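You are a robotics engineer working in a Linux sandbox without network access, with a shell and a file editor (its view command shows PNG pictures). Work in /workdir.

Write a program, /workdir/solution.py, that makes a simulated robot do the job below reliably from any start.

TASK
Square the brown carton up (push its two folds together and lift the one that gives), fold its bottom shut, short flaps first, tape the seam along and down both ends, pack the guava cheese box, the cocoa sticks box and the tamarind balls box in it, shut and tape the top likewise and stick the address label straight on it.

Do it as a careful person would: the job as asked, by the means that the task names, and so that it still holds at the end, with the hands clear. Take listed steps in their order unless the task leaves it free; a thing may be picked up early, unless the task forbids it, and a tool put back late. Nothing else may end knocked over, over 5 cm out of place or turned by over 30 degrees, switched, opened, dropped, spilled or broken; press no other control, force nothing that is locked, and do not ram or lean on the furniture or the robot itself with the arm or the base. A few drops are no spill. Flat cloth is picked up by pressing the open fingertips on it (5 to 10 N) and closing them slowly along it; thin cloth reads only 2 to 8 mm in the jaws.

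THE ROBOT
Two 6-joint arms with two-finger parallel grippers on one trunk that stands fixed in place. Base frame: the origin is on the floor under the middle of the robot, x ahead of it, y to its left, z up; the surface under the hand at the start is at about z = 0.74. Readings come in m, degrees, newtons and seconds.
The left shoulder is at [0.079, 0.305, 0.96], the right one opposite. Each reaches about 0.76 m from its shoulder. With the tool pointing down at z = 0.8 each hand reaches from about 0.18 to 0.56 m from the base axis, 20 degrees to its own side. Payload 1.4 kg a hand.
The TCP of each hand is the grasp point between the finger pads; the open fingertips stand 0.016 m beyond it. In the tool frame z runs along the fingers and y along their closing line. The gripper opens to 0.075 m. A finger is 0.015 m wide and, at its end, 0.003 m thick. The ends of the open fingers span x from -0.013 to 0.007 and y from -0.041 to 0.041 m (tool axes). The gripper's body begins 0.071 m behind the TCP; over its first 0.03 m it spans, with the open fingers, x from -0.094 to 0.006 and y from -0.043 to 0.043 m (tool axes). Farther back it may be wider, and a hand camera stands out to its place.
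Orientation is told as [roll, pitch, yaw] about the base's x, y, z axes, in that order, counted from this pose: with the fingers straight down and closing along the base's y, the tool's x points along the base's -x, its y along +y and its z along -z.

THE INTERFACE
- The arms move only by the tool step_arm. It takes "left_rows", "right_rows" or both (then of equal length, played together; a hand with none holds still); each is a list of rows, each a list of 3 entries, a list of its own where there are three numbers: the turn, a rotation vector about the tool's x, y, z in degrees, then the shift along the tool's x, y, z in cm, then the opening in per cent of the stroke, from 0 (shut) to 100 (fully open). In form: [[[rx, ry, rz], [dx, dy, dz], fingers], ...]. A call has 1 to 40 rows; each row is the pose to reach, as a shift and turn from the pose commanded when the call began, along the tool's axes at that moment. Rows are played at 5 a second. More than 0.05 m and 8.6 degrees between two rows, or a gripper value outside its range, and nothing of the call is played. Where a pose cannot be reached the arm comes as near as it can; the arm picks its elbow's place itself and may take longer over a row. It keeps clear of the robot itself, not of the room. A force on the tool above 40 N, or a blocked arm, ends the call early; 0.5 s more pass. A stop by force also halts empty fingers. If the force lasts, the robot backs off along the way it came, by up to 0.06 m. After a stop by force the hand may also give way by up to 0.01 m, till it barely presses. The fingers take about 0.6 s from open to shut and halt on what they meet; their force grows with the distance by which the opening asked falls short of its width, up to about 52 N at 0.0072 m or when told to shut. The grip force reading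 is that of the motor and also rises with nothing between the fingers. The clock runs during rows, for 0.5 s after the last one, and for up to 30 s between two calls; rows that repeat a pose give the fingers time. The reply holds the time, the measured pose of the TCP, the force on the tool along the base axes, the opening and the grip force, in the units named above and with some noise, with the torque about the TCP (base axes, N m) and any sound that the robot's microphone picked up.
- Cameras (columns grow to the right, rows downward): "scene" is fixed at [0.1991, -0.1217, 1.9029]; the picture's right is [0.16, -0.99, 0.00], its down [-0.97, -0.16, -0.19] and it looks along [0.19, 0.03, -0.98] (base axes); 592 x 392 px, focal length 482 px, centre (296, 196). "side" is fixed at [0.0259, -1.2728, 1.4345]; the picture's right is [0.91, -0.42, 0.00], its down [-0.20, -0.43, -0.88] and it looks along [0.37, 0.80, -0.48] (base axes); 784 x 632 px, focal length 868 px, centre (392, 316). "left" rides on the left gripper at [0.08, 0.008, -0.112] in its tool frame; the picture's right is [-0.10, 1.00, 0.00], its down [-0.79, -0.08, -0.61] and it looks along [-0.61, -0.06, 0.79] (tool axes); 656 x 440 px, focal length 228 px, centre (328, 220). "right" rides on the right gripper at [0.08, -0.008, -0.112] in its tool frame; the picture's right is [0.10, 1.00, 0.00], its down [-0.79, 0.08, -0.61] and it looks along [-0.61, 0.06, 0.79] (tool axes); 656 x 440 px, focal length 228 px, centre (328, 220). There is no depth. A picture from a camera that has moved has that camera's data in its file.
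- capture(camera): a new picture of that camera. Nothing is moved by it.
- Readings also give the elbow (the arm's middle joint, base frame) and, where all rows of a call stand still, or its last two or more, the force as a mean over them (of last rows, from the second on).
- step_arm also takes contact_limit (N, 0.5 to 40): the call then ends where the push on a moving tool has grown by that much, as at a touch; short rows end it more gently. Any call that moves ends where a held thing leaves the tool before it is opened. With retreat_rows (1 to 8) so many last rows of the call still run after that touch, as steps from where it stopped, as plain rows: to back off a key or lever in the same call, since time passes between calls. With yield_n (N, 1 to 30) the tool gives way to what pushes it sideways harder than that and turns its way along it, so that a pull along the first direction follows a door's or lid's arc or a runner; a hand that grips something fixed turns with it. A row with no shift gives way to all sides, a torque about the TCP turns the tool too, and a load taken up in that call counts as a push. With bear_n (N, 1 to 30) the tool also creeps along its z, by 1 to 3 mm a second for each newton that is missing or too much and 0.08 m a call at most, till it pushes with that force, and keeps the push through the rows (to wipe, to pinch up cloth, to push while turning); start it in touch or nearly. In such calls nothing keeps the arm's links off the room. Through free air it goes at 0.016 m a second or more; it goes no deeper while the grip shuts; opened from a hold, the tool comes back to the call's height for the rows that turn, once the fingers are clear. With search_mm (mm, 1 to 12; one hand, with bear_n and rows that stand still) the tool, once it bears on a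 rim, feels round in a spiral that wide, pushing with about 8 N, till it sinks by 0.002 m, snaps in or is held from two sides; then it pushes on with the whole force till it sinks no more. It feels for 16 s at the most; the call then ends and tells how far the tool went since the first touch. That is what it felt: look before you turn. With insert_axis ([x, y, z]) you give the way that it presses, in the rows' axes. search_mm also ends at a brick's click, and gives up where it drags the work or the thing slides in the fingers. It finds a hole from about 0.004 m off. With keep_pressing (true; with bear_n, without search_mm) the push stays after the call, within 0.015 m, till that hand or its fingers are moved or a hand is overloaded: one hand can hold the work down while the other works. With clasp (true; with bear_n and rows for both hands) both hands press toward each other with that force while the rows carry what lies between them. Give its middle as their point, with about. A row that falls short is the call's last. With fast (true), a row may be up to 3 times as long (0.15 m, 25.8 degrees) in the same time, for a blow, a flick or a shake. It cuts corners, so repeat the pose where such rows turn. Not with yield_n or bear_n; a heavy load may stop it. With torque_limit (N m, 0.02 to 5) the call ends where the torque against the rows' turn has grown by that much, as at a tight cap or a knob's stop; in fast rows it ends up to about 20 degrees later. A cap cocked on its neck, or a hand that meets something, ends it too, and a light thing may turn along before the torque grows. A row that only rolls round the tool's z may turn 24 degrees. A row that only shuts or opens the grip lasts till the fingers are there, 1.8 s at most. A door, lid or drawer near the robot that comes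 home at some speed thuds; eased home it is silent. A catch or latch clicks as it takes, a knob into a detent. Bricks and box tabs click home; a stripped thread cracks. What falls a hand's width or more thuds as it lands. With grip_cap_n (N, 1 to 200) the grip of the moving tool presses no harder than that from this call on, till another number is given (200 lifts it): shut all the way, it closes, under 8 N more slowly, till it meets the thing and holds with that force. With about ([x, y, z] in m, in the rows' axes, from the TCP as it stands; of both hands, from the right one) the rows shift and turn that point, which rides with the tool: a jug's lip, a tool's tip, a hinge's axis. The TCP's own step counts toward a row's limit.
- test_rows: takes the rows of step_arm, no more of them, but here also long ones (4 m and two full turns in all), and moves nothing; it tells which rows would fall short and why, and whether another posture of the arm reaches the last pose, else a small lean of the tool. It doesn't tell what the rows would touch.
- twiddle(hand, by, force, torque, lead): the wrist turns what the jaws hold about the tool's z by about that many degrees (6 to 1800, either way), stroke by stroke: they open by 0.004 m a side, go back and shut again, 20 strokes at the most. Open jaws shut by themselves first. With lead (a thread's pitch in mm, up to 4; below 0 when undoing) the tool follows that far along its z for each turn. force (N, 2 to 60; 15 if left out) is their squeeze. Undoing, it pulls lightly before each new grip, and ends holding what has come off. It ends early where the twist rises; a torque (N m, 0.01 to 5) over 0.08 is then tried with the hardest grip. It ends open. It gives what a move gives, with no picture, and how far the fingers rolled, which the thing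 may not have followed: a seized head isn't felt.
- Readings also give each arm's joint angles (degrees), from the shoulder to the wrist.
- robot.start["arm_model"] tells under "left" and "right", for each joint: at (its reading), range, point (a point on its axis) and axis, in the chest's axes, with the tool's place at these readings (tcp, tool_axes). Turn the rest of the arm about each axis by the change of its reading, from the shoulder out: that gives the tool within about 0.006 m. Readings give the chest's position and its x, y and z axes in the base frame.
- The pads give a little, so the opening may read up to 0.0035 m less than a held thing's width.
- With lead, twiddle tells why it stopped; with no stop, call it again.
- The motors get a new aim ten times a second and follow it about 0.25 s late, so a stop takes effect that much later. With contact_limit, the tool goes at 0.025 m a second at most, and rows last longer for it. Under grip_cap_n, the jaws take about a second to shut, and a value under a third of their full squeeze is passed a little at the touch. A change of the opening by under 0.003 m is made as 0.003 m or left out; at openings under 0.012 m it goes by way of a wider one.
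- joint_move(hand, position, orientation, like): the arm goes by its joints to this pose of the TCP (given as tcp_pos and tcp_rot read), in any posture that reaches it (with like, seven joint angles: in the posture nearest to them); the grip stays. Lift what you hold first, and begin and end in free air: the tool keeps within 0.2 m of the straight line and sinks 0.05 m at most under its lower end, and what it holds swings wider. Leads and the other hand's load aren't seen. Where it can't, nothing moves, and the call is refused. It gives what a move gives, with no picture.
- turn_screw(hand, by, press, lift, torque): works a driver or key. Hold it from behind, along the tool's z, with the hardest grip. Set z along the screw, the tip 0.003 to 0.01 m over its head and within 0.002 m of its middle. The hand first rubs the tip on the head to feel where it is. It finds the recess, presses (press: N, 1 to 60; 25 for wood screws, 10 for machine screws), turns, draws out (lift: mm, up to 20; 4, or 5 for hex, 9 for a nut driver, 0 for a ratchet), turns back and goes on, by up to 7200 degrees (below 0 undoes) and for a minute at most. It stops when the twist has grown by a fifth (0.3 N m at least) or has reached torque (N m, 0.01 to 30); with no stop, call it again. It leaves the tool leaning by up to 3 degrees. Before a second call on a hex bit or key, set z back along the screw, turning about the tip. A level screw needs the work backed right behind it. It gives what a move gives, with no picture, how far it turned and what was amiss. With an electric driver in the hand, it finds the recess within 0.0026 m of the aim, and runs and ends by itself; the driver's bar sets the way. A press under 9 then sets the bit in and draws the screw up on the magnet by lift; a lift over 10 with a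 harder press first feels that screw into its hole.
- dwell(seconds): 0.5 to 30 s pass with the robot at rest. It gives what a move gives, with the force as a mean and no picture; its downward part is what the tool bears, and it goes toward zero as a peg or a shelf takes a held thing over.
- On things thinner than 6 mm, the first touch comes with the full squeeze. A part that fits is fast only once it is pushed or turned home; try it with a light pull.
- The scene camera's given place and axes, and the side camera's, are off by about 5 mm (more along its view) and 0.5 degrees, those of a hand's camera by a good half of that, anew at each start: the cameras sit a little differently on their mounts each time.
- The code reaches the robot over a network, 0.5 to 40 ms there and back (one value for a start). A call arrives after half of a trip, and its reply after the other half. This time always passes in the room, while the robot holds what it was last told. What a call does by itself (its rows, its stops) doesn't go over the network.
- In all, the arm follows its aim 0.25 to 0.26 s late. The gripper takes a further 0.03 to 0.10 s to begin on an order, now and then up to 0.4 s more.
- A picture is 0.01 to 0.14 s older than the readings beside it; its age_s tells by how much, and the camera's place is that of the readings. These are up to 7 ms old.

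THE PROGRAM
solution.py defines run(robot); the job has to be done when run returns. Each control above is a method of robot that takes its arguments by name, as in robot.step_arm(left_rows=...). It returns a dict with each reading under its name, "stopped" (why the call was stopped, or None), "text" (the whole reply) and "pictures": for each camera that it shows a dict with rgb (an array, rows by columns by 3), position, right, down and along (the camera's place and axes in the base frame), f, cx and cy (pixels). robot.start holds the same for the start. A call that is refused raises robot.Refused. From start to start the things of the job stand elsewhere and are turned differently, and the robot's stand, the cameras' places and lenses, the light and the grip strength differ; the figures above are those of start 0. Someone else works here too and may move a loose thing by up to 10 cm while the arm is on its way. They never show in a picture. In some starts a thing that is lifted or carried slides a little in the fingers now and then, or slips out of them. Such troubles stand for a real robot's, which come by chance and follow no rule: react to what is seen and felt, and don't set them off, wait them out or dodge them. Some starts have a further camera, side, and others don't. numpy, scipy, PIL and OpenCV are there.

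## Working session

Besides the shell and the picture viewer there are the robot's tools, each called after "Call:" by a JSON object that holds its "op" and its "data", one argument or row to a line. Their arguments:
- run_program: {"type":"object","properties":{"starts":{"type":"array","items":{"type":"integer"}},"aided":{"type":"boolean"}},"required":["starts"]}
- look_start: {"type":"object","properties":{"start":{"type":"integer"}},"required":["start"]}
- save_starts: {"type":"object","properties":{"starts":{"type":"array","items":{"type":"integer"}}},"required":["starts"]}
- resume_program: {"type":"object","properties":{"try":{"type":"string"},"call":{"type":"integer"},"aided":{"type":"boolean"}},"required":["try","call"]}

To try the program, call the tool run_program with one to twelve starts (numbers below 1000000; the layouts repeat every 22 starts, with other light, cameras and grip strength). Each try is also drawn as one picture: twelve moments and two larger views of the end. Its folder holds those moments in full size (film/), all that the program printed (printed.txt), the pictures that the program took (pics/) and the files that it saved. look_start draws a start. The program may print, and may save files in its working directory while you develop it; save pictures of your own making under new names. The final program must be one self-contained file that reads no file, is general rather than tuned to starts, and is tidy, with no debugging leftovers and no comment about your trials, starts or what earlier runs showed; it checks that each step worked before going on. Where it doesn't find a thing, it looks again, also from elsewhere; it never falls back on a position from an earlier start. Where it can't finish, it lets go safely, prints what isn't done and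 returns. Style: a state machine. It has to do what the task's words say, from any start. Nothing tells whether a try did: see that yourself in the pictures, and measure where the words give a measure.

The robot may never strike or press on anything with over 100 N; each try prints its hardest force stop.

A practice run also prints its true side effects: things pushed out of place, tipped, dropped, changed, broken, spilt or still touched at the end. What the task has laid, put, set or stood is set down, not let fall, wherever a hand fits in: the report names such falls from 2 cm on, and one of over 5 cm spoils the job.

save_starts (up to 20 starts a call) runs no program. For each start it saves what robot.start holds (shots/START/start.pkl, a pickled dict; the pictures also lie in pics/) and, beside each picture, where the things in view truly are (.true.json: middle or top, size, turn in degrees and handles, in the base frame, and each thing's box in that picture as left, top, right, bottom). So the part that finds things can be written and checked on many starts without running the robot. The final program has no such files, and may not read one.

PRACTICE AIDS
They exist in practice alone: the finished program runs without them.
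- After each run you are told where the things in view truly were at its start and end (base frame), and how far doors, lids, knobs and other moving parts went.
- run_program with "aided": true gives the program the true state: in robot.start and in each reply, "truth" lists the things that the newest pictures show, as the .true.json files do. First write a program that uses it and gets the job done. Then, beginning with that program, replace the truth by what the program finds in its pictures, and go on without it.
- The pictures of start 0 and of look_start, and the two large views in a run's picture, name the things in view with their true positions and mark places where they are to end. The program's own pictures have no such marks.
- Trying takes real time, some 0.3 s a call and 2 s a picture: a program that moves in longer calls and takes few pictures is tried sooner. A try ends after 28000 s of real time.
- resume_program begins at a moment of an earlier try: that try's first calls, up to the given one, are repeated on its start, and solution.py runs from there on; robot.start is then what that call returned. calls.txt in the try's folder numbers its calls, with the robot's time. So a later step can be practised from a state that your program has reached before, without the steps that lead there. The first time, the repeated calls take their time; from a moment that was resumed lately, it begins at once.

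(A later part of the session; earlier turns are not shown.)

```bash
cd /workdir && cat parts/g_skills.py
```

```text
# ------------------------------------------------------------------------------ skills

HOVER = 0.07
BOX_GRIP = 16
BRACE, BRACE_JAWS = 15, 0.02


class Skills:
    """Looking at things, picking them up and putting them down."""

    def __init__(self, robot):
        self.world = World()
        self.rig = Rig(robot, self.world)
        self.left, self.right = self.rig.arms
        self.carton, self.gun, self.label = self.world.carton, self.world.gun, self.world.label

    def park(self, *arms):
        for arm in arms:
            self.rig.travel(arm, arm.tool(np.array([35.0 * arm.side, 0, 80, 40, 0, 0])), FULL_OPENING)

    def recover(self):
        """Stop pressing, put down what is held and draw the hands back, as far as each of that goes."""
        arms = sorted(self.rig.arms, key=lambda arm: bool(arm.load))
        for arm, step in [*itertools.product(arms, [self.withdraw]), *itertools.product(arms, [self.put_back, self.park])]:
            try:
                step(arm)
            except Trouble as trouble:
                print(f'While drawing the {arm.name} hand back: {trouble}.')

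    def withdraw(self, arm):
        """Take a hand a little way off what it touches or pinches."""
        rig, obstacles = self.rig, self.world.obstacles()
        if arm.load and arm.opening < arm.load.thinnest:
            arm.load.put(Pose(arm.pose.p, arm.load.pose.R))
            arm.load.on_table, arm.load = True, None
        if rig.room(arm, arm.joints(arm.pose), obstacles) < 0.015:
            pose = arm.pose
            rig.move(arm, pose)
            if not arm.load and arm.opening > arm.jaws + 0.001:
                rig.grip(arm, min(arm.opening + 0.015, FULL_OPENING))
            ways = [pose.backed(back).raised(up) for back, up in ((0.04, 0.01), (0.03, 0.03), (0, 0.05), (0.02, 0.15))]
            rig.move(arm, best_of(ways, lambda way: rig.ease(arm, [way], obstacles))[0] or ways[0], speed=0.05)

    def put_back(self, arm):
        if arm.load and arm.load is not self.label:
            self.put_down(arm, arm.load.pose)

    def face(self, arm, target, dips=(60, 45, 75), distances=(0.3, 0.36, 0.25, 0.45)):
        """Bring a hand to where its camera has a point in plain view."""
        obstacles, other = self.world.obstacles(), self.rig.other(arm)
        beside = other.bulk(other.goal)
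        options = (viewpoint(target, aim(arm.bearing(target) + arm.side * swing, dip), distance)
                   for distance in distances for dip in dips for swing in (-25, 0, -45, 20))
        pose = choose(options, lambda pose: min(self.rig.ease(arm, [pose], obstacles, FULL_OPENING),
                                                1000 * ball_gap(arm.balls(arm.joints(pose)), beside)),
                      'get a look', 15)
        self.rig.travel(arm, pose, FULL_OPENING)

    def find(self, thing, *arms):
        """Find a thing with the scene camera and these hands' cameras, or else from elsewhere."""
        rig = self.rig
        views = [rig.look(owner) for owner in (rig.scene, *arms)]
        if self.world.locate(thing, views):
            return views
        for arm in rig.arms:
            if not arm.load:
                self.park(arm)
        views = [rig.look(rig.scene)]
        for arm in rig.arms:
            if not arm.load:
                self.face(arm, thing.pose.p, distances=(0.36, 0.45, 0.6))
                views.append(rig.look(arm))
                self.park(arm)
        if not self.world.locate(thing, views):
            raise Trouble(f'the {thing.name} is not to be seen')
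        return views

    def take_stock(self):
        """Look for those of the loose things that are not seen where they were."""
        world, views = self.world, [self.rig.look(self.rig.scene)]
        for thing in world.things:
            if thing.on_table and is_gone(thing, world.evidence(thing, views)):
                world.locate(thing, views)

    def approach(self, thing, poses, jaws):
        """Bring hands to poses that were planned for a thing, and see that it is still there."""
        planned = thing.pose
        jaws = jaws if isinstance(jaws, dict) else dict.fromkeys(poses, jaws)
        for arm, pose in poses.items():
            self.rig.travel(arm, pose, jaws[arm])
        self.find(thing, *poses)
        if not thing.pose.is_near(planned, 0.015, 8):
            raise Moved(f'the {thing.name} has moved')
        for arm, pose in poses.items():
            self.rig.travel(arm, pose, jaws[arm])

    def seems_moved(self, thing, arm):
        """Whether a hand's picture casts doubt on a thing's place."""
        seen, view = copy.deepcopy(thing), self.rig.look(arm)
        evidence = {(seen, view): self.world.evidence(thing, [view])[thing, view]}
        fit({seen: thing.x}, evidence, (30, 20, 12, 8, 5, 3))
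        return is_gone(thing, evidence) or not seen.pose.is_near(thing.pose, 0.012, 10)

    def close_in(self, ways, speed=0.05):
        """Go to the first pose of each hand's way, settle there and go on slowly."""
        self.rig.move_together({arm: way[:1] for arm, way in ways.items()})
        self.rig.settle(*ways)
        self.rig.move_together({arm: way[1:] for arm, way in ways.items()}, speed)

    def touch_down(self, arm, pose):
        """Set the fingertips down on what lies under a pose; gives how much higher that is."""
        self.close_in({arm: [pose.raised(0.014), pose.raised(-0.003).pressing(-3 * UP)]}, 0.03)
        return (arm.pose @ TIP - pose @ TIP)[2]

    def take(self, arm, thing, grip, force=200):
        """Grasp a thing from above; grip is the tool's pose in the thing's frame."""
        for wary in (True, False):
            self.approach(thing, {arm: (thing.pose @ grip).raised(HOVER)}, thing.jaws)
            pose = thing.pose @ grip
            self.rig.move(arm, pose.raised(0.04))
            if not (wary and self.seems_moved(thing, arm)):
                self.close_in({arm: [pose.raised(0.04), pose]})
                if not (wary and self.seems_moved(thing, arm)):
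                    break
            self.rig.move(arm, pose.raised(HOVER))
        self.rig.grip(arm, 0, force)
        if arm.opening < thing.thinnest:
            raise Trouble(f'the {arm.name} hand missed the {thing.name}')
        arm.load, arm.grip, thing.on_table, thing.handled = thing, grip, False, True

    def pinch(self, arm):
        self.rig.grip(arm, 0)
        if arm.opening < 0.001:
            raise Trouble(f'the {arm.name} hand missed the flap')

    def plan_brace(self, arm, carton, other_poses, offsets=(-0.01, -0.04, 0.04), enough=22):
        """A pose on the carton's shut upper side, clear of where the other hand has to go; and its ease."""
        rig, other, roof = self.rig, self.rig.other(arm), carton.roof
        obstacles = self.world.obstacles([self.carton], also=[carton])
        beside = np.vstack([other.bulk(pose) for pose in other_poses])

        def ease(pose):
            return least(lambda: rig.ease(arm, [pose.raised(0.012)], obstacles, BRACE_JAWS) - 8,
                         lambda: 1000 * min(ball_gap(arm.bulk(way, BRACE_JAWS), beside)
                                            for way in (pose.raised(0.02), pose.pressing(-BRACE * UP))))

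        return best_of((tip_at(roof @ (x, y, 0), aim(arm.side * azimuth, dip, arm.side * roll))
                        for x in offsets for y in (0, -0.03, -0.045, 0.03) for roll in (-40, -20, -60, 45)
                        for azimuth in (*range(-30, -106, -15), -15) for dip in (56, 62, 48, 40)), ease, enough)

    def brace(self, arm, other_poses, **where):
        """Hold the carton down."""
        rig, pose = self.rig, self.plan_brace(arm, self.carton, other_poses, **where)[0]
        if not pose:
            raise Trouble('there is no way to hold the carton down')
        rig.travel(arm, pose.raised(0.02), BRACE_JAWS)
        rig.move(arm, pose, pose.pressing(-BRACE * UP), speed=0.05)

    def unbrace(self, arm):
        if arm.goal.wrench.any():
            self.rig.move_together({hand: [hand.goal.raised(0), hand.goal.raised(0.02 * (hand is arm))] for hand in self.rig.arms})
            self.park(arm)

    def wedge_in(self, arm, ready, taken):
        """Hold the carton down, and push the jaws over the end of a long flap that it stands on.

        One finger has to swing the short flap in. That catches on a long flap which leans inward,
        and comes free as the carton is swayed.
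        """
        rig, helper, way = self.rig, self.rig.other(arm), unit(taken.p - ready.p)
        self.brace(helper, [ready, taken])
        held, across = helper.goal, self.carton.pose.R[:, 1]
        self.close_in({arm: [ready, ready.toward(taken, 0.65)]})
        for sway in (-3, 3, -5, 5):
            if (arm.lag - helper.lag) @ way > 0.007:
                rig.move(arm, ready.toward(taken, 0.3))
                rig.move(helper, held.pressing(sway * across - BRACE * UP))
                rig.move(helper, held)
                rig.move(arm, ready.toward(taken, 0.65))
        rig.move(arm, taken, speed=0.05)
        rig.push_home(arm, way)

    def release(self, arm):
        """Let go of the thing held, which stands on something, and rise from it."""
        thing = arm.load
        thing.put(arm.goal @ arm.grip.inverse())
        arm.load, thing.on_table = None, True
        self.rig.grip(arm, thing.jaws)
        self.rig.move(arm, arm.goal.raised(HOVER))

    def put_down(self, arm, place):
        pose = place @ arm.grip
        self.rig.travel(arm, pose.raised(0.03))
        self.close_in({arm: [pose.raised(0.015), pose.raised(-0.001)]}, 0.03)
        self.release(arm)

    def carry_box(self, box, good_places, other_places):
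        """Move a box to the first of the places that one of the hands can bring it to."""
        rig, obstacles, jaws = self.rig, self.world.obstacles(but=[box]), box.jaws

        def ease(arm, pose):
            return rig.ease(arm, column(pose), obstacles, jaws)

        holds = [(arm, box.grip(turn, shift, lean, cant), box.grip(turn, shift, lean, 0, cant))
                 for cant in (0, 10, -10, 20, -20) for shift in (0, 0.02, -0.02) for lean in (0, 15, -15, 30, -30, 45)
                 for turn in (0, 180) for arm in rig.arms]
        holds = [(*hold, ease(hold[0], box.pose @ hold[1])) for hold in holds]
        holds = sorted((hold for hold in holds if hold[3] > 0), key=lambda hold: -min(hold[3], 8))[:16]

        def plan(places):
            return best_of(itertools.product(places, holds), lambda way: min(way[1][3], ease(way[1][0], way[0] @ way[1][2])),
                           min([8] + [hold[3] for hold in holds[:1]]))[0]

        way = plan(good_places) or plan(other_places)
        if not way:
            self.drag_box(box)
            raise Moved(f'the {box.name} has been dragged into the open')
        place, (arm, grip, seated, _) = way
        self.park(rig.other(arm))
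        self.take(arm, box, grip, BOX_GRIP)
        rig.move(arm, arm.goal.raised(0.03))
        arm.grip = seated
        self.put_down(arm, place)
        self.find(box, arm)

    def drag(self, thing, arm, way, jaws, load):
        """Drag a thing under the fingertips; way gives their first and last pose for the thing as it lies."""
        rig = self.rig
        self.park(rig.other(arm))
        self.approach(thing, {arm: way()[0].raised(HOVER)}, jaws)
        first, last = way()
        self.close_in({arm: [first.raised(0.015), first]}, 0.03)
        rig.shove(arm, last, load)
        rig.move(arm, last, last.raised(HOVER))
        thing.x[:2] += (last @ TIP - first @ TIP)[:2]
        self.find(thing, arm)

    def drag_box(self, box):
        """Drag a box that no hand can take to a free place nearby."""
        rig, obstacles = self.rig, self.world.obstacles(but=[box])
        spots = by_distance(grid(box.x, 0.08, 0.08, 0.02), box.pose.p)[1:]
        places = itertools.islice(self.free_places(box, [self.world.leaflet], spots, box.x[2:], depth=0.075), 6)

        def way(place, dip, roll, azimuth, arm):
            return [tip_at(pose.p + box.size[2] * UP, aim(azimuth, dip, roll)) for pose in (box.pose, place)]

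        option = choose(itertools.product(places, (90, 105, 120, 70), (0, 90, -90), range(-120, 121, 30), rig.arms),
                        lambda option: rig.ease(option[-1], sum(map(column, way(*option)), []), obstacles, BRACE_JAWS),
                        f'move the {box.name}')
        self.drag(box, option[-1], lambda: way(*option), BRACE_JAWS, 9)

    def free_places(self, thing, zones, spots, yaws, margin=0.035, depth=0.025):
        """Poses of a thing on the table that are clear of some zones and of the other things."""
        others = [other.bulk() for other in self.world.things + [self.label] if other.on_table and other is not thing]
        others, zones = Solids(np.concatenate([[self.world.leaflet]] + others)), Solids(zones)
        for spot, yaw in itertools.product(spots, yaws):
            place = Pose(spot, rz(yaw))
            balls = placed(place, thing.balls)
            if zones.gap(balls) > 0 and others.gap(balls) > margin and self.world.depth_on_top(balls[:, :3]).min() > depth:
                yield place

    def slide_gun(self, places):
        """Slide the tape gun by its handle to the first of the places that the hand can follow."""
        rig, gun, arm = self.rig, self.gun, self.right
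        obstacles = self.world.obstacles(but=[gun])

        def ease(option):
            place, grip = option
            return rig.ease(arm, column(place @ grip) + column(gun.pose @ grip), obstacles, Gun.jaws)

        place, grip = choose(itertools.product(places, gun.SLIDING_GRIPS), ease, 'move the tape gun')
        self.take(arm, gun, grip)
        rig.move(arm, *[gun.pose.toward(place, share) @ grip for share in np.linspace(0.2, 1, 5)], speed=0.06)
        rig.settle(arm)
        self.release(arm)
        self.find(gun, arm)

    def plan_haul(self, carton, beds, places, obstacles=None):
        """A way to carry the carton to one of these places and on to one of these beds; and its ease."""
        obstacles, hauls = obstacles or self.world.obstacles(but=[self.carton]), []
        for bed in beds:
            after, laying = carton.tumbled(bed), carton.bed is None and bed is not None
            holds = ([(end, -end * slant) for end in (1, -1) for slant in (132, 134, 130)] if laying else
                     itertools.product((0, -0.3, 0.3, -0.6, 0.6), sorted(range(-66, 67, 11), key=abs)))
            for (offset, slant), k, side in itertools.product(holds, (carton.FRONT, carton.BACK), (1, -1)):
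                pinch, start = Pinch(after, k, offset, slant, side), carton.middle.turned(rx(180 * laying))
                hauls += [Haul(self.rig, obstacles, arm, pinch, start, tilt) for arm in self.rig.arms
                          for tilt in ((13, 17, 21) if carton.bed == carton.FRONT else (0,))]
        hauls = sorted((haul for haul in hauls if haul.ease > 0), key=lambda haul: haul.tilt / 2 - min(haul.ease, 12))

        @functools.cache
        def sequel(after, place):
            return math.inf if after.bed is None else self.plan_haul(after.at(place), [None], places[:24])[1]

        def support(haul, place):
            after, helper = haul.pinch.carton.at(place), self.rig.other(haul.arm)
            return self.plan_brace(helper, after, haul.way_out(after.middle), enough=8)[1] if haul.pinch.by_end else math.inf

        def ease(plan):
            place, lift, haul = plan
            return least(lambda: haul.ease, lambda: haul.ease_to(place @ haul.pinch.carton.stance(), lift),
                         lambda: sequel(haul.pinch.carton, place), lambda: support(haul, place))

        lifts = (0.009,) if carton.filled else (0.025, 0.06)
        return best_of(itertools.product(places, lifts, hauls[:80]), ease, min([8] + [haul.ease for haul in hauls[:1]]))


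class Pinch:
    """A hold on one of the carton's upper flaps, by its edge or by its end, in the carton's frame."""

    JAWS, DEPTH = 0.045, 0.019

    def __init__(self, carton, k, offset, slant, side):
        flap, width = carton.middle.inverse() @ carton.flap(k, carton.upper[k]), carton.wall(k)[1]
        axes, touched = rx(180 + slant) @ rz(90 * side), [3 * k + 1]
        self.by_end = abs(slant) > 90
        if self.by_end:
            tip, self.out = (0, offset * (width - self.DEPTH), 0.043), offset * axes[1]
            touched.append(3 * ((k - offset) % 4) + 1)
        else:
            tip, self.out = (0, offset * width, carton.FLAP - self.DEPTH), UP / axes[2, 2]
        self.pose = flap @ tip_at(tip, axes)
        self.carton, self.blocks = carton, carton.stance().inverse() @ carton.shape()
        self.untouched = np.delete(self.blocks, touched, 0)

    def room(self, pose):
        """The gap between the carton and the open hand at a pose."""
        finger = FINGER + (0, self.JAWS / 2, 0, 0)
        return min(Solids(self.untouched).gap(placed(pose, np.vstack([finger, finger * (1, -1, 1, 1)]))),
                   Solids(self.blocks).gap(placed(pose, np.vstack([PALM, STALK]))))


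class Haul:
    """A plan to take the carton by a pinch. The jaws may come tilted: it follows them as it rises."""

    def __init__(self, rig, obstacles, arm, pinch, start, tilt):
        self.rig, self.obstacles, self.arm, self.pinch = rig, obstacles, arm, pinch
        self.start, self.tilt = start, tilt
        self.ease = least(lambda: rig.ease(arm, self.way_in()[::-2], obstacles, Pinch.JAWS),
                          lambda: 3000 * pinch.room(pinch.pose))

    def taken(self):
        tool = (self.start @ self.pinch.pose).backed(0.008)
        return Pose(tool.p, rotation(self.tilt * np.cross(UP, tool.R[:, 2]))) @ Pose(-tool.p) @ self.start

    def way_in(self):
        pose = self.taken() @ self.pinch.pose
        return [pose @ Pose(self.pinch.out * distance) for distance in (0.038, 0.03, 0)]

    def way_out(self, end):
        return [end @ self.pinch.pose @ Pose(self.pinch.out * distance) for distance in (0, 0.038)]

    def flight(self, end, lift):
        """The carton's frames in the air, with its lowest corner at a height above the table."""
        frames = [self.taken().toward(end, share) for share in np.linspace(0, 1, 9)]
        return [frame.raised(TABLE + lift - (frame @ self.pinch.blocks)[..., 2].min()) for frame in frames]

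    def ease_to(self, end, lift):
        margin = self.rig.ease(self.arm, self.way_out(end), self.obstacles, Pinch.JAWS)
        last = self.arm.joints(self.way_in()[-1])
        for frame in self.flight(end, lift) if margin > 0 else []:
            pose = frame @ self.pinch.pose
            q, carton = self.arm.joints(pose), self.pinch.carton
            margin = least(lambda: min(margin, 45 - np.abs(q - last).max()),
                           lambda: self.rig.ease(self.arm, [pose], self.obstacles, 0),
                           lambda: 1000 * Solids(frame @ self.pinch.blocks).gap(self.arm.balls(q)[:16]),
                           lambda: 1000 * self.obstacles.gap(placed(frame @ carton.stance().inverse(), carton.balls)))
            last = q
        return margin


class Seat:
    """How the tape gun sits in the jaws, as told by the red core of its roll in the hand's pictures.

    x holds its shift in the tool's frame and its turn round the jaws' closing line.
    """

    PIVOT = Pose((-0.03, 0, 0))

    def __init__(self, rig):
        self.rig, self.arm = rig, rig.right
        self.x, self.first, self.sigma = np.zeros(4), np.zeros(4), np.array([0.005, 0.005, 0.005, 0])
        self.measure()
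        self.first, self.sigma = self.x.copy(), np.array([0.004, 0, 0.001, 10])

    def slip(self, x):
        return self.PIVOT @ Pose(x[:3], ry(x[3])) @ self.PIVOT.inverse()

    def blocks(self):
        return self.arm.pose @ self.slip(self.x) @ Gun.GRIP.inverse() @ Gun.CORE

    def measure(self):
        view = self.rig.look(self.arm)
        evidence = {(self, view): 2 * np.float32(view.shows('red') + view.shows('pink')) - 1}
        fit({self: self.first}, evidence, (60, 40, 25, 15, 8, 5, 3))
        return outline_match(evidence, 5) > 0.5

    def follow(self):
        """Correct the hand's grip by what the gun has slid since it was taken; gives the angle of that."""
        if self.measure():
            self.arm.grip = Gun.GRIP @ self.slip(self.x - self.first).inverse()
        return norm(Gun.GRIP.turn_to(self.arm.grip))


class Strip:
    """A strip of tape in the laying. The gun's places are the roller's x and z from the rim, and its pitch."""

    END, TOP = Carton.LENGTH / 2 + Carton.CARD + Gun.RADIUS, Carton.CARD / 2 + Gun.RADIUS
    UP_WALL = np.array([(END, -0.043, 103), (END, -0.005, 103)])
    FIRST_HALF = np.array([(0.1, TOP, 92), (0.009, TOP, 75)])
    SECOND_HALF = np.array([(0.009, TOP, 75), (-0.1, TOP, 18)])
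    DOWN_WALL = np.array([(-END, -0.006, 9), (-END, -0.046, 12)])
    PUSH, STEP = 5.5, 0.008

    def __init__(self, rig, carton):
        self.rig, self.carton, self.arm = rig, carton, rig.right
        self.seat, self.offset = Seat(rig), np.zeros(3)

    def normal(self, place):
        return self.carton.pose.R @ (UP if place[1] > 0 else (np.sign(place[0]), 0, 0))

    def gun_at(self, place, push=0):
        """The tool pose that has the gun at a place, pushing its roller against the card."""
        (x, z, pitch), rim = place, self.carton.rim
        pose = tip_at(rim @ (x, 0, z) + self.offset, rim.R @ rx(90) @ rz(-pitch), Gun.ROLLER) @ self.arm.grip
        return pose.pressing(-push * self.normal(place), self.arm.grip.inverse() @ Gun.ROLLER)

    def feel(self, place):
        """The roller bears on the card here: note how far from its aim that is."""
        roller, normal = self.arm.grip.inverse() @ Gun.ROLLER, self.normal(place)
        self.offset += normal * (normal @ (self.arm.pose @ roller - self.arm.goal @ roller))

    def roll(self, stretch, rips):
        """Roll along a stretch, on which the tape is heard to rip off its roll so many times."""
        rig, arm = self.rig, self.arm
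        places = np.linspace(*stretch, math.ceil(norm((stretch[1] - stretch[0])[:2]) / self.STEP) + 1)
        rig.heard.clear()
        for push in (self.PUSH, 1.4 * self.PUSH):
            self.seat.follow()
            rig.move(arm, self.gun_at(places[0]), self.gun_at(places[0], push), speed=0.04)
            self.feel(places[0])
            for k, place in enumerate(places):
                rig.move(arm, self.gun_at(place, push))
                if k % 3 == 2:
                    self.seat.follow()
            self.feel(places[-1])
            rig.move(arm, self.gun_at(places[-1]))
            if rig.heard.count('rip') >= rips:
                break
        if rig.heard.count('rip') - rig.heard.count('snap') < rips - 1:
            raise Trouble('the tape did not take')

    def round_corner(self, last, coming):
        wall, top = sorted((last[1], coming[0]), key=lambda place: place[1])
        out, up = (0.014 * np.sign(wall[0]), 0, 0), (0, 0.012, 0)
        way = [wall + out, (wall[0], *top[1:]) + np.add(out, up), top + up]
        self.rig.move(self.arm, *map(self.gun_at, way[::1 if wall[0] > 0 else -1]), speed=0.06)

    def cut(self):
        """Tip the gun toward its blade and draw it off the wall till the tape snaps."""
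        self.rig.move(self.arm, self.gun_at((-self.END - 0.03, -0.04, 52)), self.gun_at((-self.END - 0.1, 0.06, 70)))
        if 'snap' not in self.rig.heard:
            raise Trouble('the tape was not cut')


def viewpoint(target, axes, distance):
    """The tool pose with these axes whose camera sees a point above the fingertips."""
    return Pose(target - axes @ (CAMERA + distance * unit((-0.27, 0, 1))), axes)


def column(pose):
    """The poses on a hand's way straight down to this one."""
    return [pose.raised(share * HOVER) for share in (0, 1, 0.33, 0.67)]


def by_distance(spots, point):
    return spots[np.argsort(norm(spots - point))]
```

```bash
cd /workdir && cat parts/f_rig.py && cat parts/e_world.py
```

```text
# ------------------------------------------------------------------------------ motion

class Rig:
    """Moves the arms in true coordinates, finds ways round things and takes pictures."""

    def __init__(self, robot, world):
        self.robot, self.world = robot, world
        self.left, self.right = self.arms = Arm('left'), Arm('right')
        self.scene, self.table_tints = Mount(), {}
        self.heard = []
        for arm in self.arms:
            arm.read(robot.start)
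            arm.goal = arm.sent = arm.reading

    def other(self, arm):
        return self.right if arm is self.left else self.left

    def call(self, tool, **arguments):
        try:
            reply = getattr(self.robot, tool)(**arguments)
        except self.robot.Refused as refusal:
            raise Trouble(f'{tool} was refused: {refusal}') from None
        for arm in self.arms:
            arm.read(reply)
        for line in reply['text'].splitlines():
            if line.startswith('heard:'):
                self.heard += line.replace(',', ' ').split()[1:]
        return reply

    def look(self, owner):
        camera = 'scene' if owner is self.scene else owner.name
        picture = self.call('capture', camera=camera)['pictures'][camera]
        return View(picture, owner, self.arms, self.table_tints)

    def play(self, paths, **options):
        """Run paths of one true pose and one opening a row."""
        done = 0
        while done < len(next(iter(paths.values()))):
            rows, last = {}, {}
            for arm, path in paths.items():
                poses, openings = zip(*path[done:done + 40])
                orders = [arm.order(pose) for pose in poses]
                last[arm], arm.jaws = (poses[-1], orders[-1]), openings[-1]
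                rows[f'{arm.name}_rows'] = [
                    [arm.sent.turn_to(order).tolist(), (100 * (arm.sent.inverse() @ order.p)).tolist(),
                     100 * float(jaws) / FULL_OPENING] for order, jaws in zip(orders, openings)]
            reply = self.call('step_arm', **rows, **options)
            stop = reply['stopped'] or ''.join(re.findall(r'.*out of reach.*', reply['text']))
            for arm in paths:
                arm.goal, arm.sent = (arm.pose, arm.reading) if stop else last[arm]
                arm.in_step &= not stop
            if stop and not self.is_harmless(stop):
                raise Trouble(stop)
            done += int(re.search(r'row (\d+)', stop)[1]) if stop else 40

    def is_harmless(self, stop):
        """Whether a stop only tells that something has left open jaws, or that a row fell a little short."""
        return (any(arm.jaws and f'{arm.name} hand): the held thing left' in stop for arm in self.arms)
                or re.search(r'row \d.*short by 0\.00[0-7] m and [0-2]\.', stop))

    def move_together(self, ways, speed=0.1, jaws=None, **options):
        """Move along straight lines through poses, as many for each arm; the jaws may change on the way."""
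        ways = {arm: [arm.goal] + list(way) for arm, way in ways.items()}
        rows = np.max([[max(5 * norm(b.p - a.p) / speed, norm(a.turn_to(b)) / 6.5, 1e-3)
                        + norm((b.wrench - a.wrench)[:3]) / 2 for a, b in zip(way, way[1:])]
                       for way in ways.values()], 0)
        clock = np.r_[0, np.cumsum(rows)]
        ticks = np.linspace(0, clock[-1], math.ceil(clock[-1]) + 1)
        places = np.interp(ticks, clock, np.arange(len(clock)))
        legs = np.minimum(places.astype(int), len(rows) - 1)
        self.play({arm: list(zip([way[k].toward(way[k + 1], place - k) for k, place in zip(legs, places)],
                                 np.linspace(arm.jaws, arm.jaws if jaws is None else jaws, len(ticks))))
                   for arm, way in ways.items()}, **options)

    def move(self, arm, *way, speed=0.1, **options):
        self.move_together({arm: way}, speed, **options)

    def grip(self, arm, jaws, force=200):
        arm.jaws = jaws
        self.move(arm, arm.goal, grip_cap_n=force)

    def settle(self, *arms):
        """Take up what the soft joints fall short of their aim in free air."""
        for arm in arms:
            arm.trim = np.clip(arm.trim + arm.joints(arm.goal) - arm.joints(arm.pose), -2.5, 2.5)
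        self.move_together({arm: [arm.goal] for arm in arms})

    def shove(self, arm, goal, load):
        """Slide what the fingertips bear on to a goal, pushing harder for as long as they fall short."""
        force = load * (0.4 * unit(goal.p - arm.goal.p) - UP)
        self.move(arm, arm.goal.pressing(force), goal.pressing(force), speed=0.06)
        for _ in range(3):
            short = arm.lag * (1, 1, 0)
            if norm(short) > 0.005:
                force = force + np.clip(220 * short, -4, 4)
                self.move(arm, goal.pressing(force))

    def push_home(self, arm, way):
        """Push along a way against the other hand, harder and harder, till they are as close as their goals."""
        other, force = self.other(arm), 0
        bearing = other.goal.wrench[:3]
        while force < 9 and (short := (arm.lag - other.lag) @ way) > 0.002:
            force += np.clip(150 * short, 0.5, 2.5)
            self.move_together({arm: [arm.goal.pressing(force * way)], other: [other.goal.pressing(bearing - 0.8 * force * way)]})

    def travel(self, arm, goal, jaws=None):
        """Go to a pose by any free way, and set the jaws on the way."""
        jaws = arm.jaws if jaws is None or arm.load else jaws
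        if jaws == arm.jaws and np.allclose(arm.joints(goal), arm.joints(arm.goal), atol=0.01):
            return
        way = [arm.tool(q) for q in self.route(arm, arm.joints(goal), jaws)]
        arm.trim = np.zeros(6)
        if jaws != arm.jaws and len(way) > 1:
            self.move(arm, *way[:len(way) // 2], speed=0.2)
            way = way[len(way) // 2:]
        arm.jaws = jaws
        self.move(arm, *way, speed=0.2)
        if not arm.in_step:
            self.get_in_step(arm)

    def get_in_step(self, arm):
        """Rows count from the last command, which a stop leaves unknown: give an absolute one."""
        order = arm.order(arm.goal)
        turn = Rotation.from_matrix(order.R @ TOOL_DOWN).as_euler('xyz', degrees=True)
        try:
            reply = self.call('joint_move', hand=arm.name, position=order.p.tolist(),
                              orientation=turn.tolist(), like=list(arm.angles))
        except Trouble:
            return
        arm.in_step = not reply['stopped']
        arm.sent = order if arm.in_step else arm.reading

    def room(self, arm, q, obstacles, jaws=None, tip_weight=1):
        """The arm's least distance from the obstacles and from itself."""
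        balls = arm.balls(q, jaws)
        outriggers = balls[-len(STALK) - len(arm.cargo):][2:]
        gaps = obstacles.gaps(balls[3:]) * np.where(balls[3:, 3] < 0.0075, tip_weight, 1)
        return min(gaps.min(), ball_gap(outriggers, balls[:13]) + 0.015)

    def ease(self, arm, poses, obstacles, jaws=None):
        """The least margin that the poses leave, in degrees of a joint or in millimetres."""
        margin = math.inf
        for pose in poses:
            margin = min(margin, arm.slack(pose) - 2)
            if margin > 0:
                margin = min(margin, 1000 * self.room(arm, arm.joints(pose), obstacles, jaws, 3))
            if margin <= 0:
                break
        return margin

    def route(self, arm, goal, jaws):
        """Joint angles in small steps to a goal, by the shortest way over a random roadmap."""
        start, other = arm.joints(arm.goal), self.other(arm)
        obstacles, beside = self.world.obstacles(), other.bulk(other.goal)
        levers = np.array([1, 1, 0.8, 0.5, 0.45, 0.35])

        def gaps(q, opening):
            return np.array([self.room(arm, q, obstacles, opening), ball_gap(arm.balls(q, opening), beside)])

        ends = [(start, arm.jaws, gaps(start, arm.jaws)), (goal, jaws, gaps(goal, jaws))]
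        if ends[1][2].min() < -0.01:
            raise Trouble(f'something is in the {arm.name} arm\'s way')

        def free(q):
            distances = [norm((q - end) * levers) for end, _, _ in ends]
            wanted = np.min([gap - 0.002 + 0.001 * far for (_, _, gap), far in zip(ends, distances)], 0)
            return all(gaps(q, ends[np.argmin(distances)][1]) >= np.minimum(wanted, clearance))

        def steps(a, b):
            return np.linspace(a, b, int(norm((b - a) * levers) / 1.5) + 2)[1:]

        def clear(a, b):
            return all(map(free, RANDOM.permutation(steps(a, b))))

        for count, clearance in ((200, 0.025), (300, 0.018), (400, 0.01)):
            if clear(start, goal):
                return steps(start, goal)
            shares = np.clip(RANDOM.uniform(-0.5, 1.5, (3 * count, 1)), 0, 1)
            spread = RANDOM.uniform(3, count / 7, shares.shape) / np.sqrt(levers)
            samples = np.clip(start + shares * (goal - start) + RANDOM.normal(0, spread), arm.LOW + 7, arm.HIGH - 7)
            nodes = np.array([start, goal, *itertools.islice(filter(free, samples), count)])
            path = nodes[shortest_path(norm((nodes[:, None] - nodes) * levers), lambda a, b: clear(nodes[a], nodes[b]))]
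            if len(path):
                return np.vstack([steps(a, b) for a, b in zip(path, path[1:])])
        raise Trouble(f'the {arm.name} arm finds no free way')


def shortest_path(lengths, passable):
    """The nodes on the shortest way from node 0 to node 1, or none."""
    reached, heap = set(), [(0, 0, [0])]
    while heap:
        _, length, path = heapq.heappop(heap)
        here = path[-1]
        if here in reached or (here and not passable(path[-2], here)):
            continue
        if here == 1:
            return path
        reached.add(here)
        for k in set(range(len(lengths))) - reached:
            farther = length + lengths[here, k]
            heapq.heappush(heap, (farther + lengths[k, 1], farther, path + [k]))
    return []


def least(*margins):
    """The least of some margins, given as functions; none is worked out once one has failed."""
    smallest = math.inf
    for margin in margins:
        if smallest > 0:
            smallest = min(smallest, margin())
    return smallest


def best_of(options, ease, enough=8):
    """The first option with enough ease, or else the easiest that is possible at all; and its ease."""
    best, most = None, 0
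    for option in options:
        margin = ease(option)
        if margin > most:
            best, most = option, margin
        if margin >= enough:
            break
    return best, most


def choose(options, ease, what, enough=8):
    best, margin = best_of(options, ease, enough)
    if not margin:
        raise Trouble(f'there is no way to {what}')
    return best
# ------------------------------------------------------------------------------ the world

class World:
    """What is known of the table and of the things on it."""

    def __init__(self):
        self.carton, self.gun, self.label = Carton(), Gun(), Label()
        self.feeder = Box('label feeder', {'grey': 1, 'white': 0.8, 'blue': 0.8}, (0.108, 0.116, 0.073))
        self.boxes = [Box('guava cheese box', {'pink': 1, 'red': 0.8, 'white': 0}, (0.095, 0.048, 0.032), 1.7),
                      Box('cocoa sticks box', {'orange': 1, 'card': 0.5, 'white': 0}, (0.11, 0.044, 0.036), 1.2),
                      Box('tamarind balls box', {'green': 1, 'white': 0}, (0.075, 0.05, 0.038), 0.9)]
        self.things = [self.carton, self.gun, self.feeder, *self.boxes]
        self.top = None
        self.leaflet = block((0.58, -0.7, TABLE), (0.9, 0.1, TABLE + 0.3))

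    def obstacles(self, but=(), floor=TABLE, also=()):
        """The table, the robot's own stand, the leaflet and the things, with some that are thought of."""
        fixtures = [block((0.1, -1, 0.5), (1.3, 0.6, floor)), block((-0.2, -0.43, 0.83), (0.17, 0.43, 0.9)),
                    self.leaflet]
        things = [thing for thing in self.things + [self.label] if thing.on_table and thing not in but]
        return Solids(np.concatenate([fixtures] + [thing.bulk() for thing in (*things, *also)]))

    def depth_on_top(self, points):
        """How far points lie inside the table top's edges."""
        return (self.top.half[0] - np.abs(points @ self.top.axes[0].T - self.top.origin[0]))[..., :2].min(-1)

    def find_table(self, views):
        """Find the table's top, and the leaflet that leans back from its foot on it."""
        spots = grid((0.55, -0.2), 0.5, 0.75, 0.005).reshape(201, -1, 3)
        def seen(colour):
            return np.array([look_up(view.shows(colour) * (1 - view.robot), view.project(spots)[0])
                             * (norm(spots - view.pose.p) < 2.2 * (view.pose.p[2] - TABLE))
                             for view in views])
        green = seen('table').any(0)
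        (x, y), size, yaw = cv2.minAreaRect(spots[largest_patch(green)][:, :2].astype(np.float32))
        half = np.r_[size, 0.01] / 2
        self.top = Solids([Pose((x, y, TABLE), rz(yaw)) @ block(-half, half)])
        sheet = spots[largest_patch(seen('white').any(0) & ~green & (self.depth_on_top(spots) > 0))]
        yaw = max(range(-40, 41), key=lambda a: ((sheet - sheet.mean(0)) @ rz(a))[:, 0].min())
        local = sheet @ rz(yaw)
        foot = local[local[:, 0] < local[:, 0].min() + 0.03]
        self.leaflet = (Pose(rz(yaw) @ (foot[:, 0].min(), 0, TABLE), rz(yaw) @ ry(15))
                        @ block((0, foot[:, 1].min() - 0.01, 0), (0.15, foot[:, 1].max() + 0.01, 0.31)))

    def evidence(self, thing, views):
        beneath = self.feeder if thing is self.label else None
        others = [other for other in self.things if other.on_table and other not in (thing, beneath)]
        return {(thing, view): view.evidence(thing, others) for view in views}

    def locate(self, thing, views):
        """Fit a thing to the pictures: at its last place, near it, or else anywhere on the table.

        A thing that someone else has moved belongs where they have put it.
        """
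        evidence, before = self.evidence(thing, views), thing.x.copy()
        spots = grid((0.48, -0.2), 0.32, 0.6, 0.01)
        spots = spots[self.depth_on_top(spots) > 0.02]
        spots = spots[Solids([self.leaflet]).gaps(np.c_[spots + 0.02 * UP, 0 * spots[:, 0]]) > 0.01]
        searches = [(grid(before, 0, 0, 1), before[2:3]),
                    (grid(before, 0.04, 0.04, 0.005), before[2] + np.arange(-16, 17, 4)),
                    (spots, np.arange(0, thing.period, 7.5))]
        best, to_beat = before, 0.4
        for spots, yaws in searches if thing.on_table else searches[2:]:
            if to_beat < 0.85:
                search(thing, evidence, spots, yaws)
                fit({thing: thing.x.copy()}, evidence, (12, 8, 6, 4, 3, 3, 2, 2))
                if is_there(thing, evidence) and outline_match(evidence) >= to_beat:
                    best, to_beat = thing.x.copy(), outline_match(evidence) + 0.08
        thing.x = best
        thing.x[2] = nearest(best[2], before[2], thing.period)
        if best is before:
            return False
        if thing.home is not None and not thing.handled:
            thing.home += best - before
        thing.on_table, thing.handled = True, False
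        return True

    def shows_packed(self, box, view):
        """Whether a picture shows a box through the open carton's mouth."""
        mouth = view.draw(self.carton.rim @ block((-0.09, -0.06, 0.07), (0.09, 0.06, 0.07))[None])[0]
        hues = [name for name in COLOURS if box.colours.get('green' if name == 'table' else name, 0) > 0.7]
        pixel = norm(view.pose.p - self.carton.middle.p) / view.focal
        patch = cv2.morphologyEx(mouth * (1 - view.robot) * sum(map(view.shows, hues)), cv2.MORPH_OPEN,
                                 np.ones((round(0.012 / pixel),) * 2))
        return patch.sum() * pixel ** 2 > 0.025 ** 2

    def fit_shape(self, views):
        """Fit the angles of the carton's walls and flaps, too; this takes views from several sides."""
        carton = self.carton
        carton.sigma[3:] = 3
        fit({carton: carton.x.copy()}, self.evidence(carton, views), (8, 6, 4, 3, 3, 2, 2))
        carton.sigma[3:] = 0

    def locate_label(self, views):
        """The label lies in the middle of the feeder's front edge; find which edge that is."""
        evidence = self.evidence(self.label, views)
        sides = [self.feeder.pose.turned(rz(90 * k)) @ Pose((-0.043, 0, 0)) for k in range(4)]
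        points = inner_points(self.label)
        self.label.put(sides[agreement(evidence, np.array([side @ points for side in sides])).mean(1).argmax()])
        self.feeder.x[2] = self.label.x[2]
        fit({self.label: self.label.x.copy()}, evidence, (8, 6, 4, 3, 2, 2))
        self.label.on_table = agreement(evidence, self.label.pose @ points[None]).mean() > 0.3
        return self.label.on_table

    @staticmethod
    def see_label(expected, view):
        """The label's frame as a picture shows it near where it is expected, or None."""
        label = Label()
        label.put(expected)
        label.stance, label.sigma = label.pose.inverse() @ expected, 4 * label.sigma
        evidence = {(label, view): view.evidence(label, [])}
        if is_gone(label, evidence):
            search(label, evidence, grid(label.x, 0.03, 0.03, 0.005), label.x[2] + np.arange(-30, 31, 6))
        fit({label: label.x.copy()}, evidence, (30, 20, 12, 8, 5, 3, 2))
        slip = expected.inverse() @ label.pose @ label.stance
        return expected @ Pose(slip.p * (1, 1, 0), rz(slip.yaw)) if is_there(label, evidence) else None

    def orient_flat_carton(self, views):
        """Its outline is the same both ways round; the dark slits between the flaps are not."""
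        def darkness(turn):
            line = np.array([(-0.035, y, 0.01) for y in (-0.11, -0.09, -0.07, 0.07, 0.09, 0.11)])
            across = line[:, None] + np.linspace(-0.012, 0.012, 17)[:, None] * (1, 0, 0)
            total = 0
            for view in views:
                pixels = view.project(self.carton.pose.turned(rz(turn)) @ across)[0]
                shade = look_up(view.rgb[..., 0].astype(np.float32), pixels)
                shade = shade[look_up(view.shows('card'), pixels).mean(1) > 0.75]
                total += (1 - shade.min(1) / np.median(shade, 1)).sum()
            return total

        self.carton.x[2] = nearest(self.carton.x[2] + max((0, 180), key=darkness), -90, 360)

    def calibrate(self, views, things, reaches, extra_terms):
        """Fit the things, the arms and the cameras to the pictures, all at once."""
        priors = {view.owner: 0 * view.owner.x for view in views}
        priors.update({thing: thing.x.copy() for thing in things})
        evidence = {}
        for thing in things:
            evidence.update(self.evidence(thing, views))
        fit(priors, evidence, reaches, extra_terms)
        for view in views:
            view.mask_robot()


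def largest_patch(mask):
    count, labels, stats, _ = cv2.connectedComponentsWithStats(
        cv2.morphologyEx(mask.astype(np.uint8), cv2.MORPH_OPEN, np.ones((2, 2))))
    if count < 2:
        raise Trouble('the table is not in view')
    return labels == 1 + stats[1:, cv2.CC_STAT_AREA].argmax()
```

```bash
cd /workdir && cat T G R M; tail -40 runs/136_start33/log.txt | cut -c1-260
```

```text
#!/bin/bash
# summary of the last run: troubles with context, and the end
r=$(ls runs | tail -1 | cut -d_ -f1); for d in runs/${1:-$r}_start${S:-*}; do s=${d#*start}; S=$s N=999 W=330 ./G ${1:-$r} | sed -E "s/'(move|stepwise|move_together|play):[0-9]+',? ?//g; s/'//g; s/; the commanded pose is now the measured one//; s/ \(the readings are from after the stop\)//" > tmp/log; echo "== $s: $(tail -2 tmp/log | cut -c1-40 | tr '\n' ' ')"; grep -E "has moved|LOST|reach,|stopped in|thud" tmp/log | grep -v -E "TROUBLE|While" | cut -c1-150 | head -${H:-4}; grep -B${B:-4} -m1 TROUBLE tmp/log | grep -vE "LOST|^ \[[0-9]+\] stopped"; grep TROUBLE tmp/log | tail -n +2 | cut -c1-160; grep -A12 Traceback tmp/log | tail -5; done
#!/bin/bash
# logs of the last run(s); S = start, N lines, W width, X exclude, I include
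r=$(ls runs | tail -1 | cut -d_ -f1); for d in runs/${1:-$r}_start${S:-*}; do echo "== $d"; sed -E "s/ +/ /g; s/\[ /[/g; s/ \]/]/g; s/([0-9])\.([] ])/\1\2/g; s/\b0\.([0-9])/.\1/g; s/nan/_/g; s/botLFRB/b/; s/(mid|yaw) //g; s/ wall / w/" $d/log.txt | cut -c1-${W:-200} | grep -vE "${X:-zzzz}" | grep -E "${I:-.}" | tail -${N:-60}; done
#!/bin/bash
# R try call [state] [stop] : set cfg for a resume
python3 -c "
import json,sys; a=sys.argv[1:]+['','']; json.dump({'resume':f'/workdir/runs/{a[0]}/st/{a[1]}.pkl','state':a[2],'stop':a[3],'exp':'$EXP','step':{k.split(':')[0]:int(k.split(':')[1]) for k in '$STEP'.split()},'cams':'${CAMS:-side}'.split()},open('/workdir/cfg.json','w'))" "$@"; ls /workdir/runs/$1/st/$2.pkl
#!/usr/bin/env python3
# M run:n,n,... [run:n,...]  -> packs the harness pictures into tmp/a.png
import sys,glob
from PIL import Image,ImageDraw
ims=[]
for a in sys.argv[1:]:
    r,ns=a.split(':')
    for n in ns.split(','):
        for f in sorted(glob.glob(f'/workdir/runs/{r.replace("_","_start")}/im/'+(f'{int(n):04d}*.png' if n.isdigit() else f'*{n}.png'))):
            im=Image.open(f); ImageDraw.Draw(im).text((3,3),r+':'+f.split('/')[-1][:-4],fill=(255,255,0)); ims.append(im)
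x=y=h=0; P=[]
for im in ims:
    if x+im.width>1800: x=0; y+=h; h=0
    P.append((im,x,y)); x+=im.width; h=max(h,im.height)
out=Image.new('RGB',(max(x+im.width for im,x,_ in P),y+h))
for im,x,y in P: out.paste(im,(x,y))
out.save('/workdir/tmp/a.png')
  [878] roll [ 0.  0. -1.] 10 of 6 seat 1 0.5
  [904] roll [ 0.  0. -2.] 7 of 6 seat 1 0.4
   [916]  right hand out of reach, approached as far as the arm can: row 2 (row 2: the arm would meet the robot's body; short by 0.004 m and 0.0 degrees)
   [917]  right hand out of reach, approached as far as the arm can: row 3 (row 3: the arm would meet the robot's body; short by 0.005 m and 1.0 degrees)
   [918]  right hand out of reach, approached as far as the arm can: row 1 (row 1: the arm would meet the robot's body; short by 0.011 m and 5.0 degrees)
  [918] roll [ 0.  3. -2.] 2 of 3 seat 1 0.5
   TROUBLE: right hand out of reach, approached as far as the arm can: row 1 (row 1: the arm would meet the robot's body; short by 0.011 m and 5.0 degrees) ['tape:2253', 'roll:55', 'roll:1658', 'move:1059', 'stepwise:71', 'move_together:1054', 'play:1036']
  [922] peek trouble mid None yaw 90.0 wall 89.2 botLFRB nan nan nan nan top 90 90 90 90 l err [3. 1. 2.] F [-0.  2. 24.] r err [0. 0. 0.] F [-2. -0. -0.]
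While trying to tape the top: right hand out of reach, approached as far as the arm can: row 1 (row 1: the arm would meet the robot's body; short by 0.011 m and 5.0 degrees).
   [926]  heard: snap right hand out of reach, approached as far as the arm can: row 12 (row 12: the arm would meet the other arm; short by 0.01 m and 0.0 degrees)
While drawing the right hand back: right hand out of reach, approached as far as the arm can: row 12 (row 12: the arm would meet the other arm; short by 0.01 m and 0.0 degrees).
[938] t=1419 tape the top
  [942] tape   0.79 [ 0.44 -0.63] 23.0 | [ 0.443 -0.627 24.   ]
  [956] brown  0.95 [ 0.386 -0.175] -92.2 | mid None yaw 88.0 wall 89.2 botLFRB nan nan nan nan top 90 90 90 90
   again: the brown carton has moved
[966] t=1469 tape the top
  [970] tape   0.81 [ 0.448 -0.625] 22.5 | [ 0.452 -0.623 23.   ]
  [984] brown  0.96 [ 0.386 -0.175] -92.1 | mid None yaw 88.0 wall 89.2 botLFRB nan nan nan nan top 90 90 90 90
  [1001] roll [0. 0. 0.] 3 of 3 seat -0 0.1
  [1022] roll [ 0.  0. -1.] 6 of 6 seat 1 0.8
  [1048] roll [ 0.  0. -2.] 6 of 6 seat 2 1.0
   [1052]  left hand out of reach, approached as far as the arm can: row 8 (row 8: the arm would meet the other arm; short by 0.004 m and 1.0 degrees)
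   [1053]  left hand out of reach, approached as far as the arm can: row 1 (row 1: the arm would meet the other arm; short by 0.03 m and 6.0 degrees)
   TROUBLE: left hand out of reach, approached as far as the arm can: row 1 (row 1: the arm would meet the other arm; short by 0.03 m and 6.0 degrees) ['tape:2251', 'brace:1372', 'move:1059', 'stepwise:71', 'move_together:1054', 'play:1036']
  [1057] peek trouble mid None yaw 88.0 wall 89.2 botLFRB nan nan nan nan top 90 90 90 90 l err [0. 0. 0.] F [-2.  4. 12.] r err [-1.  0.  1.] F [ 0. -1. -2.]
While trying to tape the top: left hand out of reach, approached as far as the arm can: row 1 (row 1: the arm would meet the other arm; short by 0.03 m and 6.0 degrees).
   [1065]  heard: snap
[1073] t=1617 tape the top
  [1077] tape   0.80 [ 0.45  -0.623] 22.0 | [ 0.453 -0.62  23.   ]
  [1091] brown  0.96 [ 0.386 -0.175] -92.2 | mid None yaw 88.0 wall 89.2 botLFRB nan nan nan nan top 90 90 90 90
  [1108] roll [0. 0. 0.] 3 of 3 seat -0 0.3
  [1129] roll [ 0.  0. -0.] 6 of 6 seat 1 1.2
  [1155] roll [ 0.  0. -2.] 6 of 6 seat 3 1.3
   [1159]  left hand out of reach, approached as far as the arm can: row 11 (row 11: the arm would meet the other arm; short by 0.004 m and 1.0 degrees)
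   [1161]  right hand out of reach, approached as far as the arm can: row 2 (row 2: the arm would meet the other arm; short by 0.004 m and 0.0 degrees)
   [1162]  right hand out of reach, approached as far as the arm can: row 1 (row 1: the arm would meet the other arm; short by 0.013 m and 2.0 degrees)
  [1162] roll [ 0.  0. -2.] 0 of 3 seat 2 1.0
   TROUBLE: right hand out of reach, approached as far as the arm can: row 1 (row 1: the arm would meet the other arm; short by 0.013 m and 2.0 degrees) ['tape:2253', 'roll:55', 'roll:1655', 'move:1059', 'stepwise:71', 'move_together:1054', 'play:1036']
  [1166] peek trouble mid [ 0.385 -0.17   0.792] yaw 88.0 wall 89.2 botLFRB nan 90 nan nan top 90 90 90 90 l err [-0. -0.  0.] F [-4.  4. 22.] r err [0. 0. 0.] F [ 1.  5. -8.]
[1166] t=1730 end, real 2855 cpu 478
```

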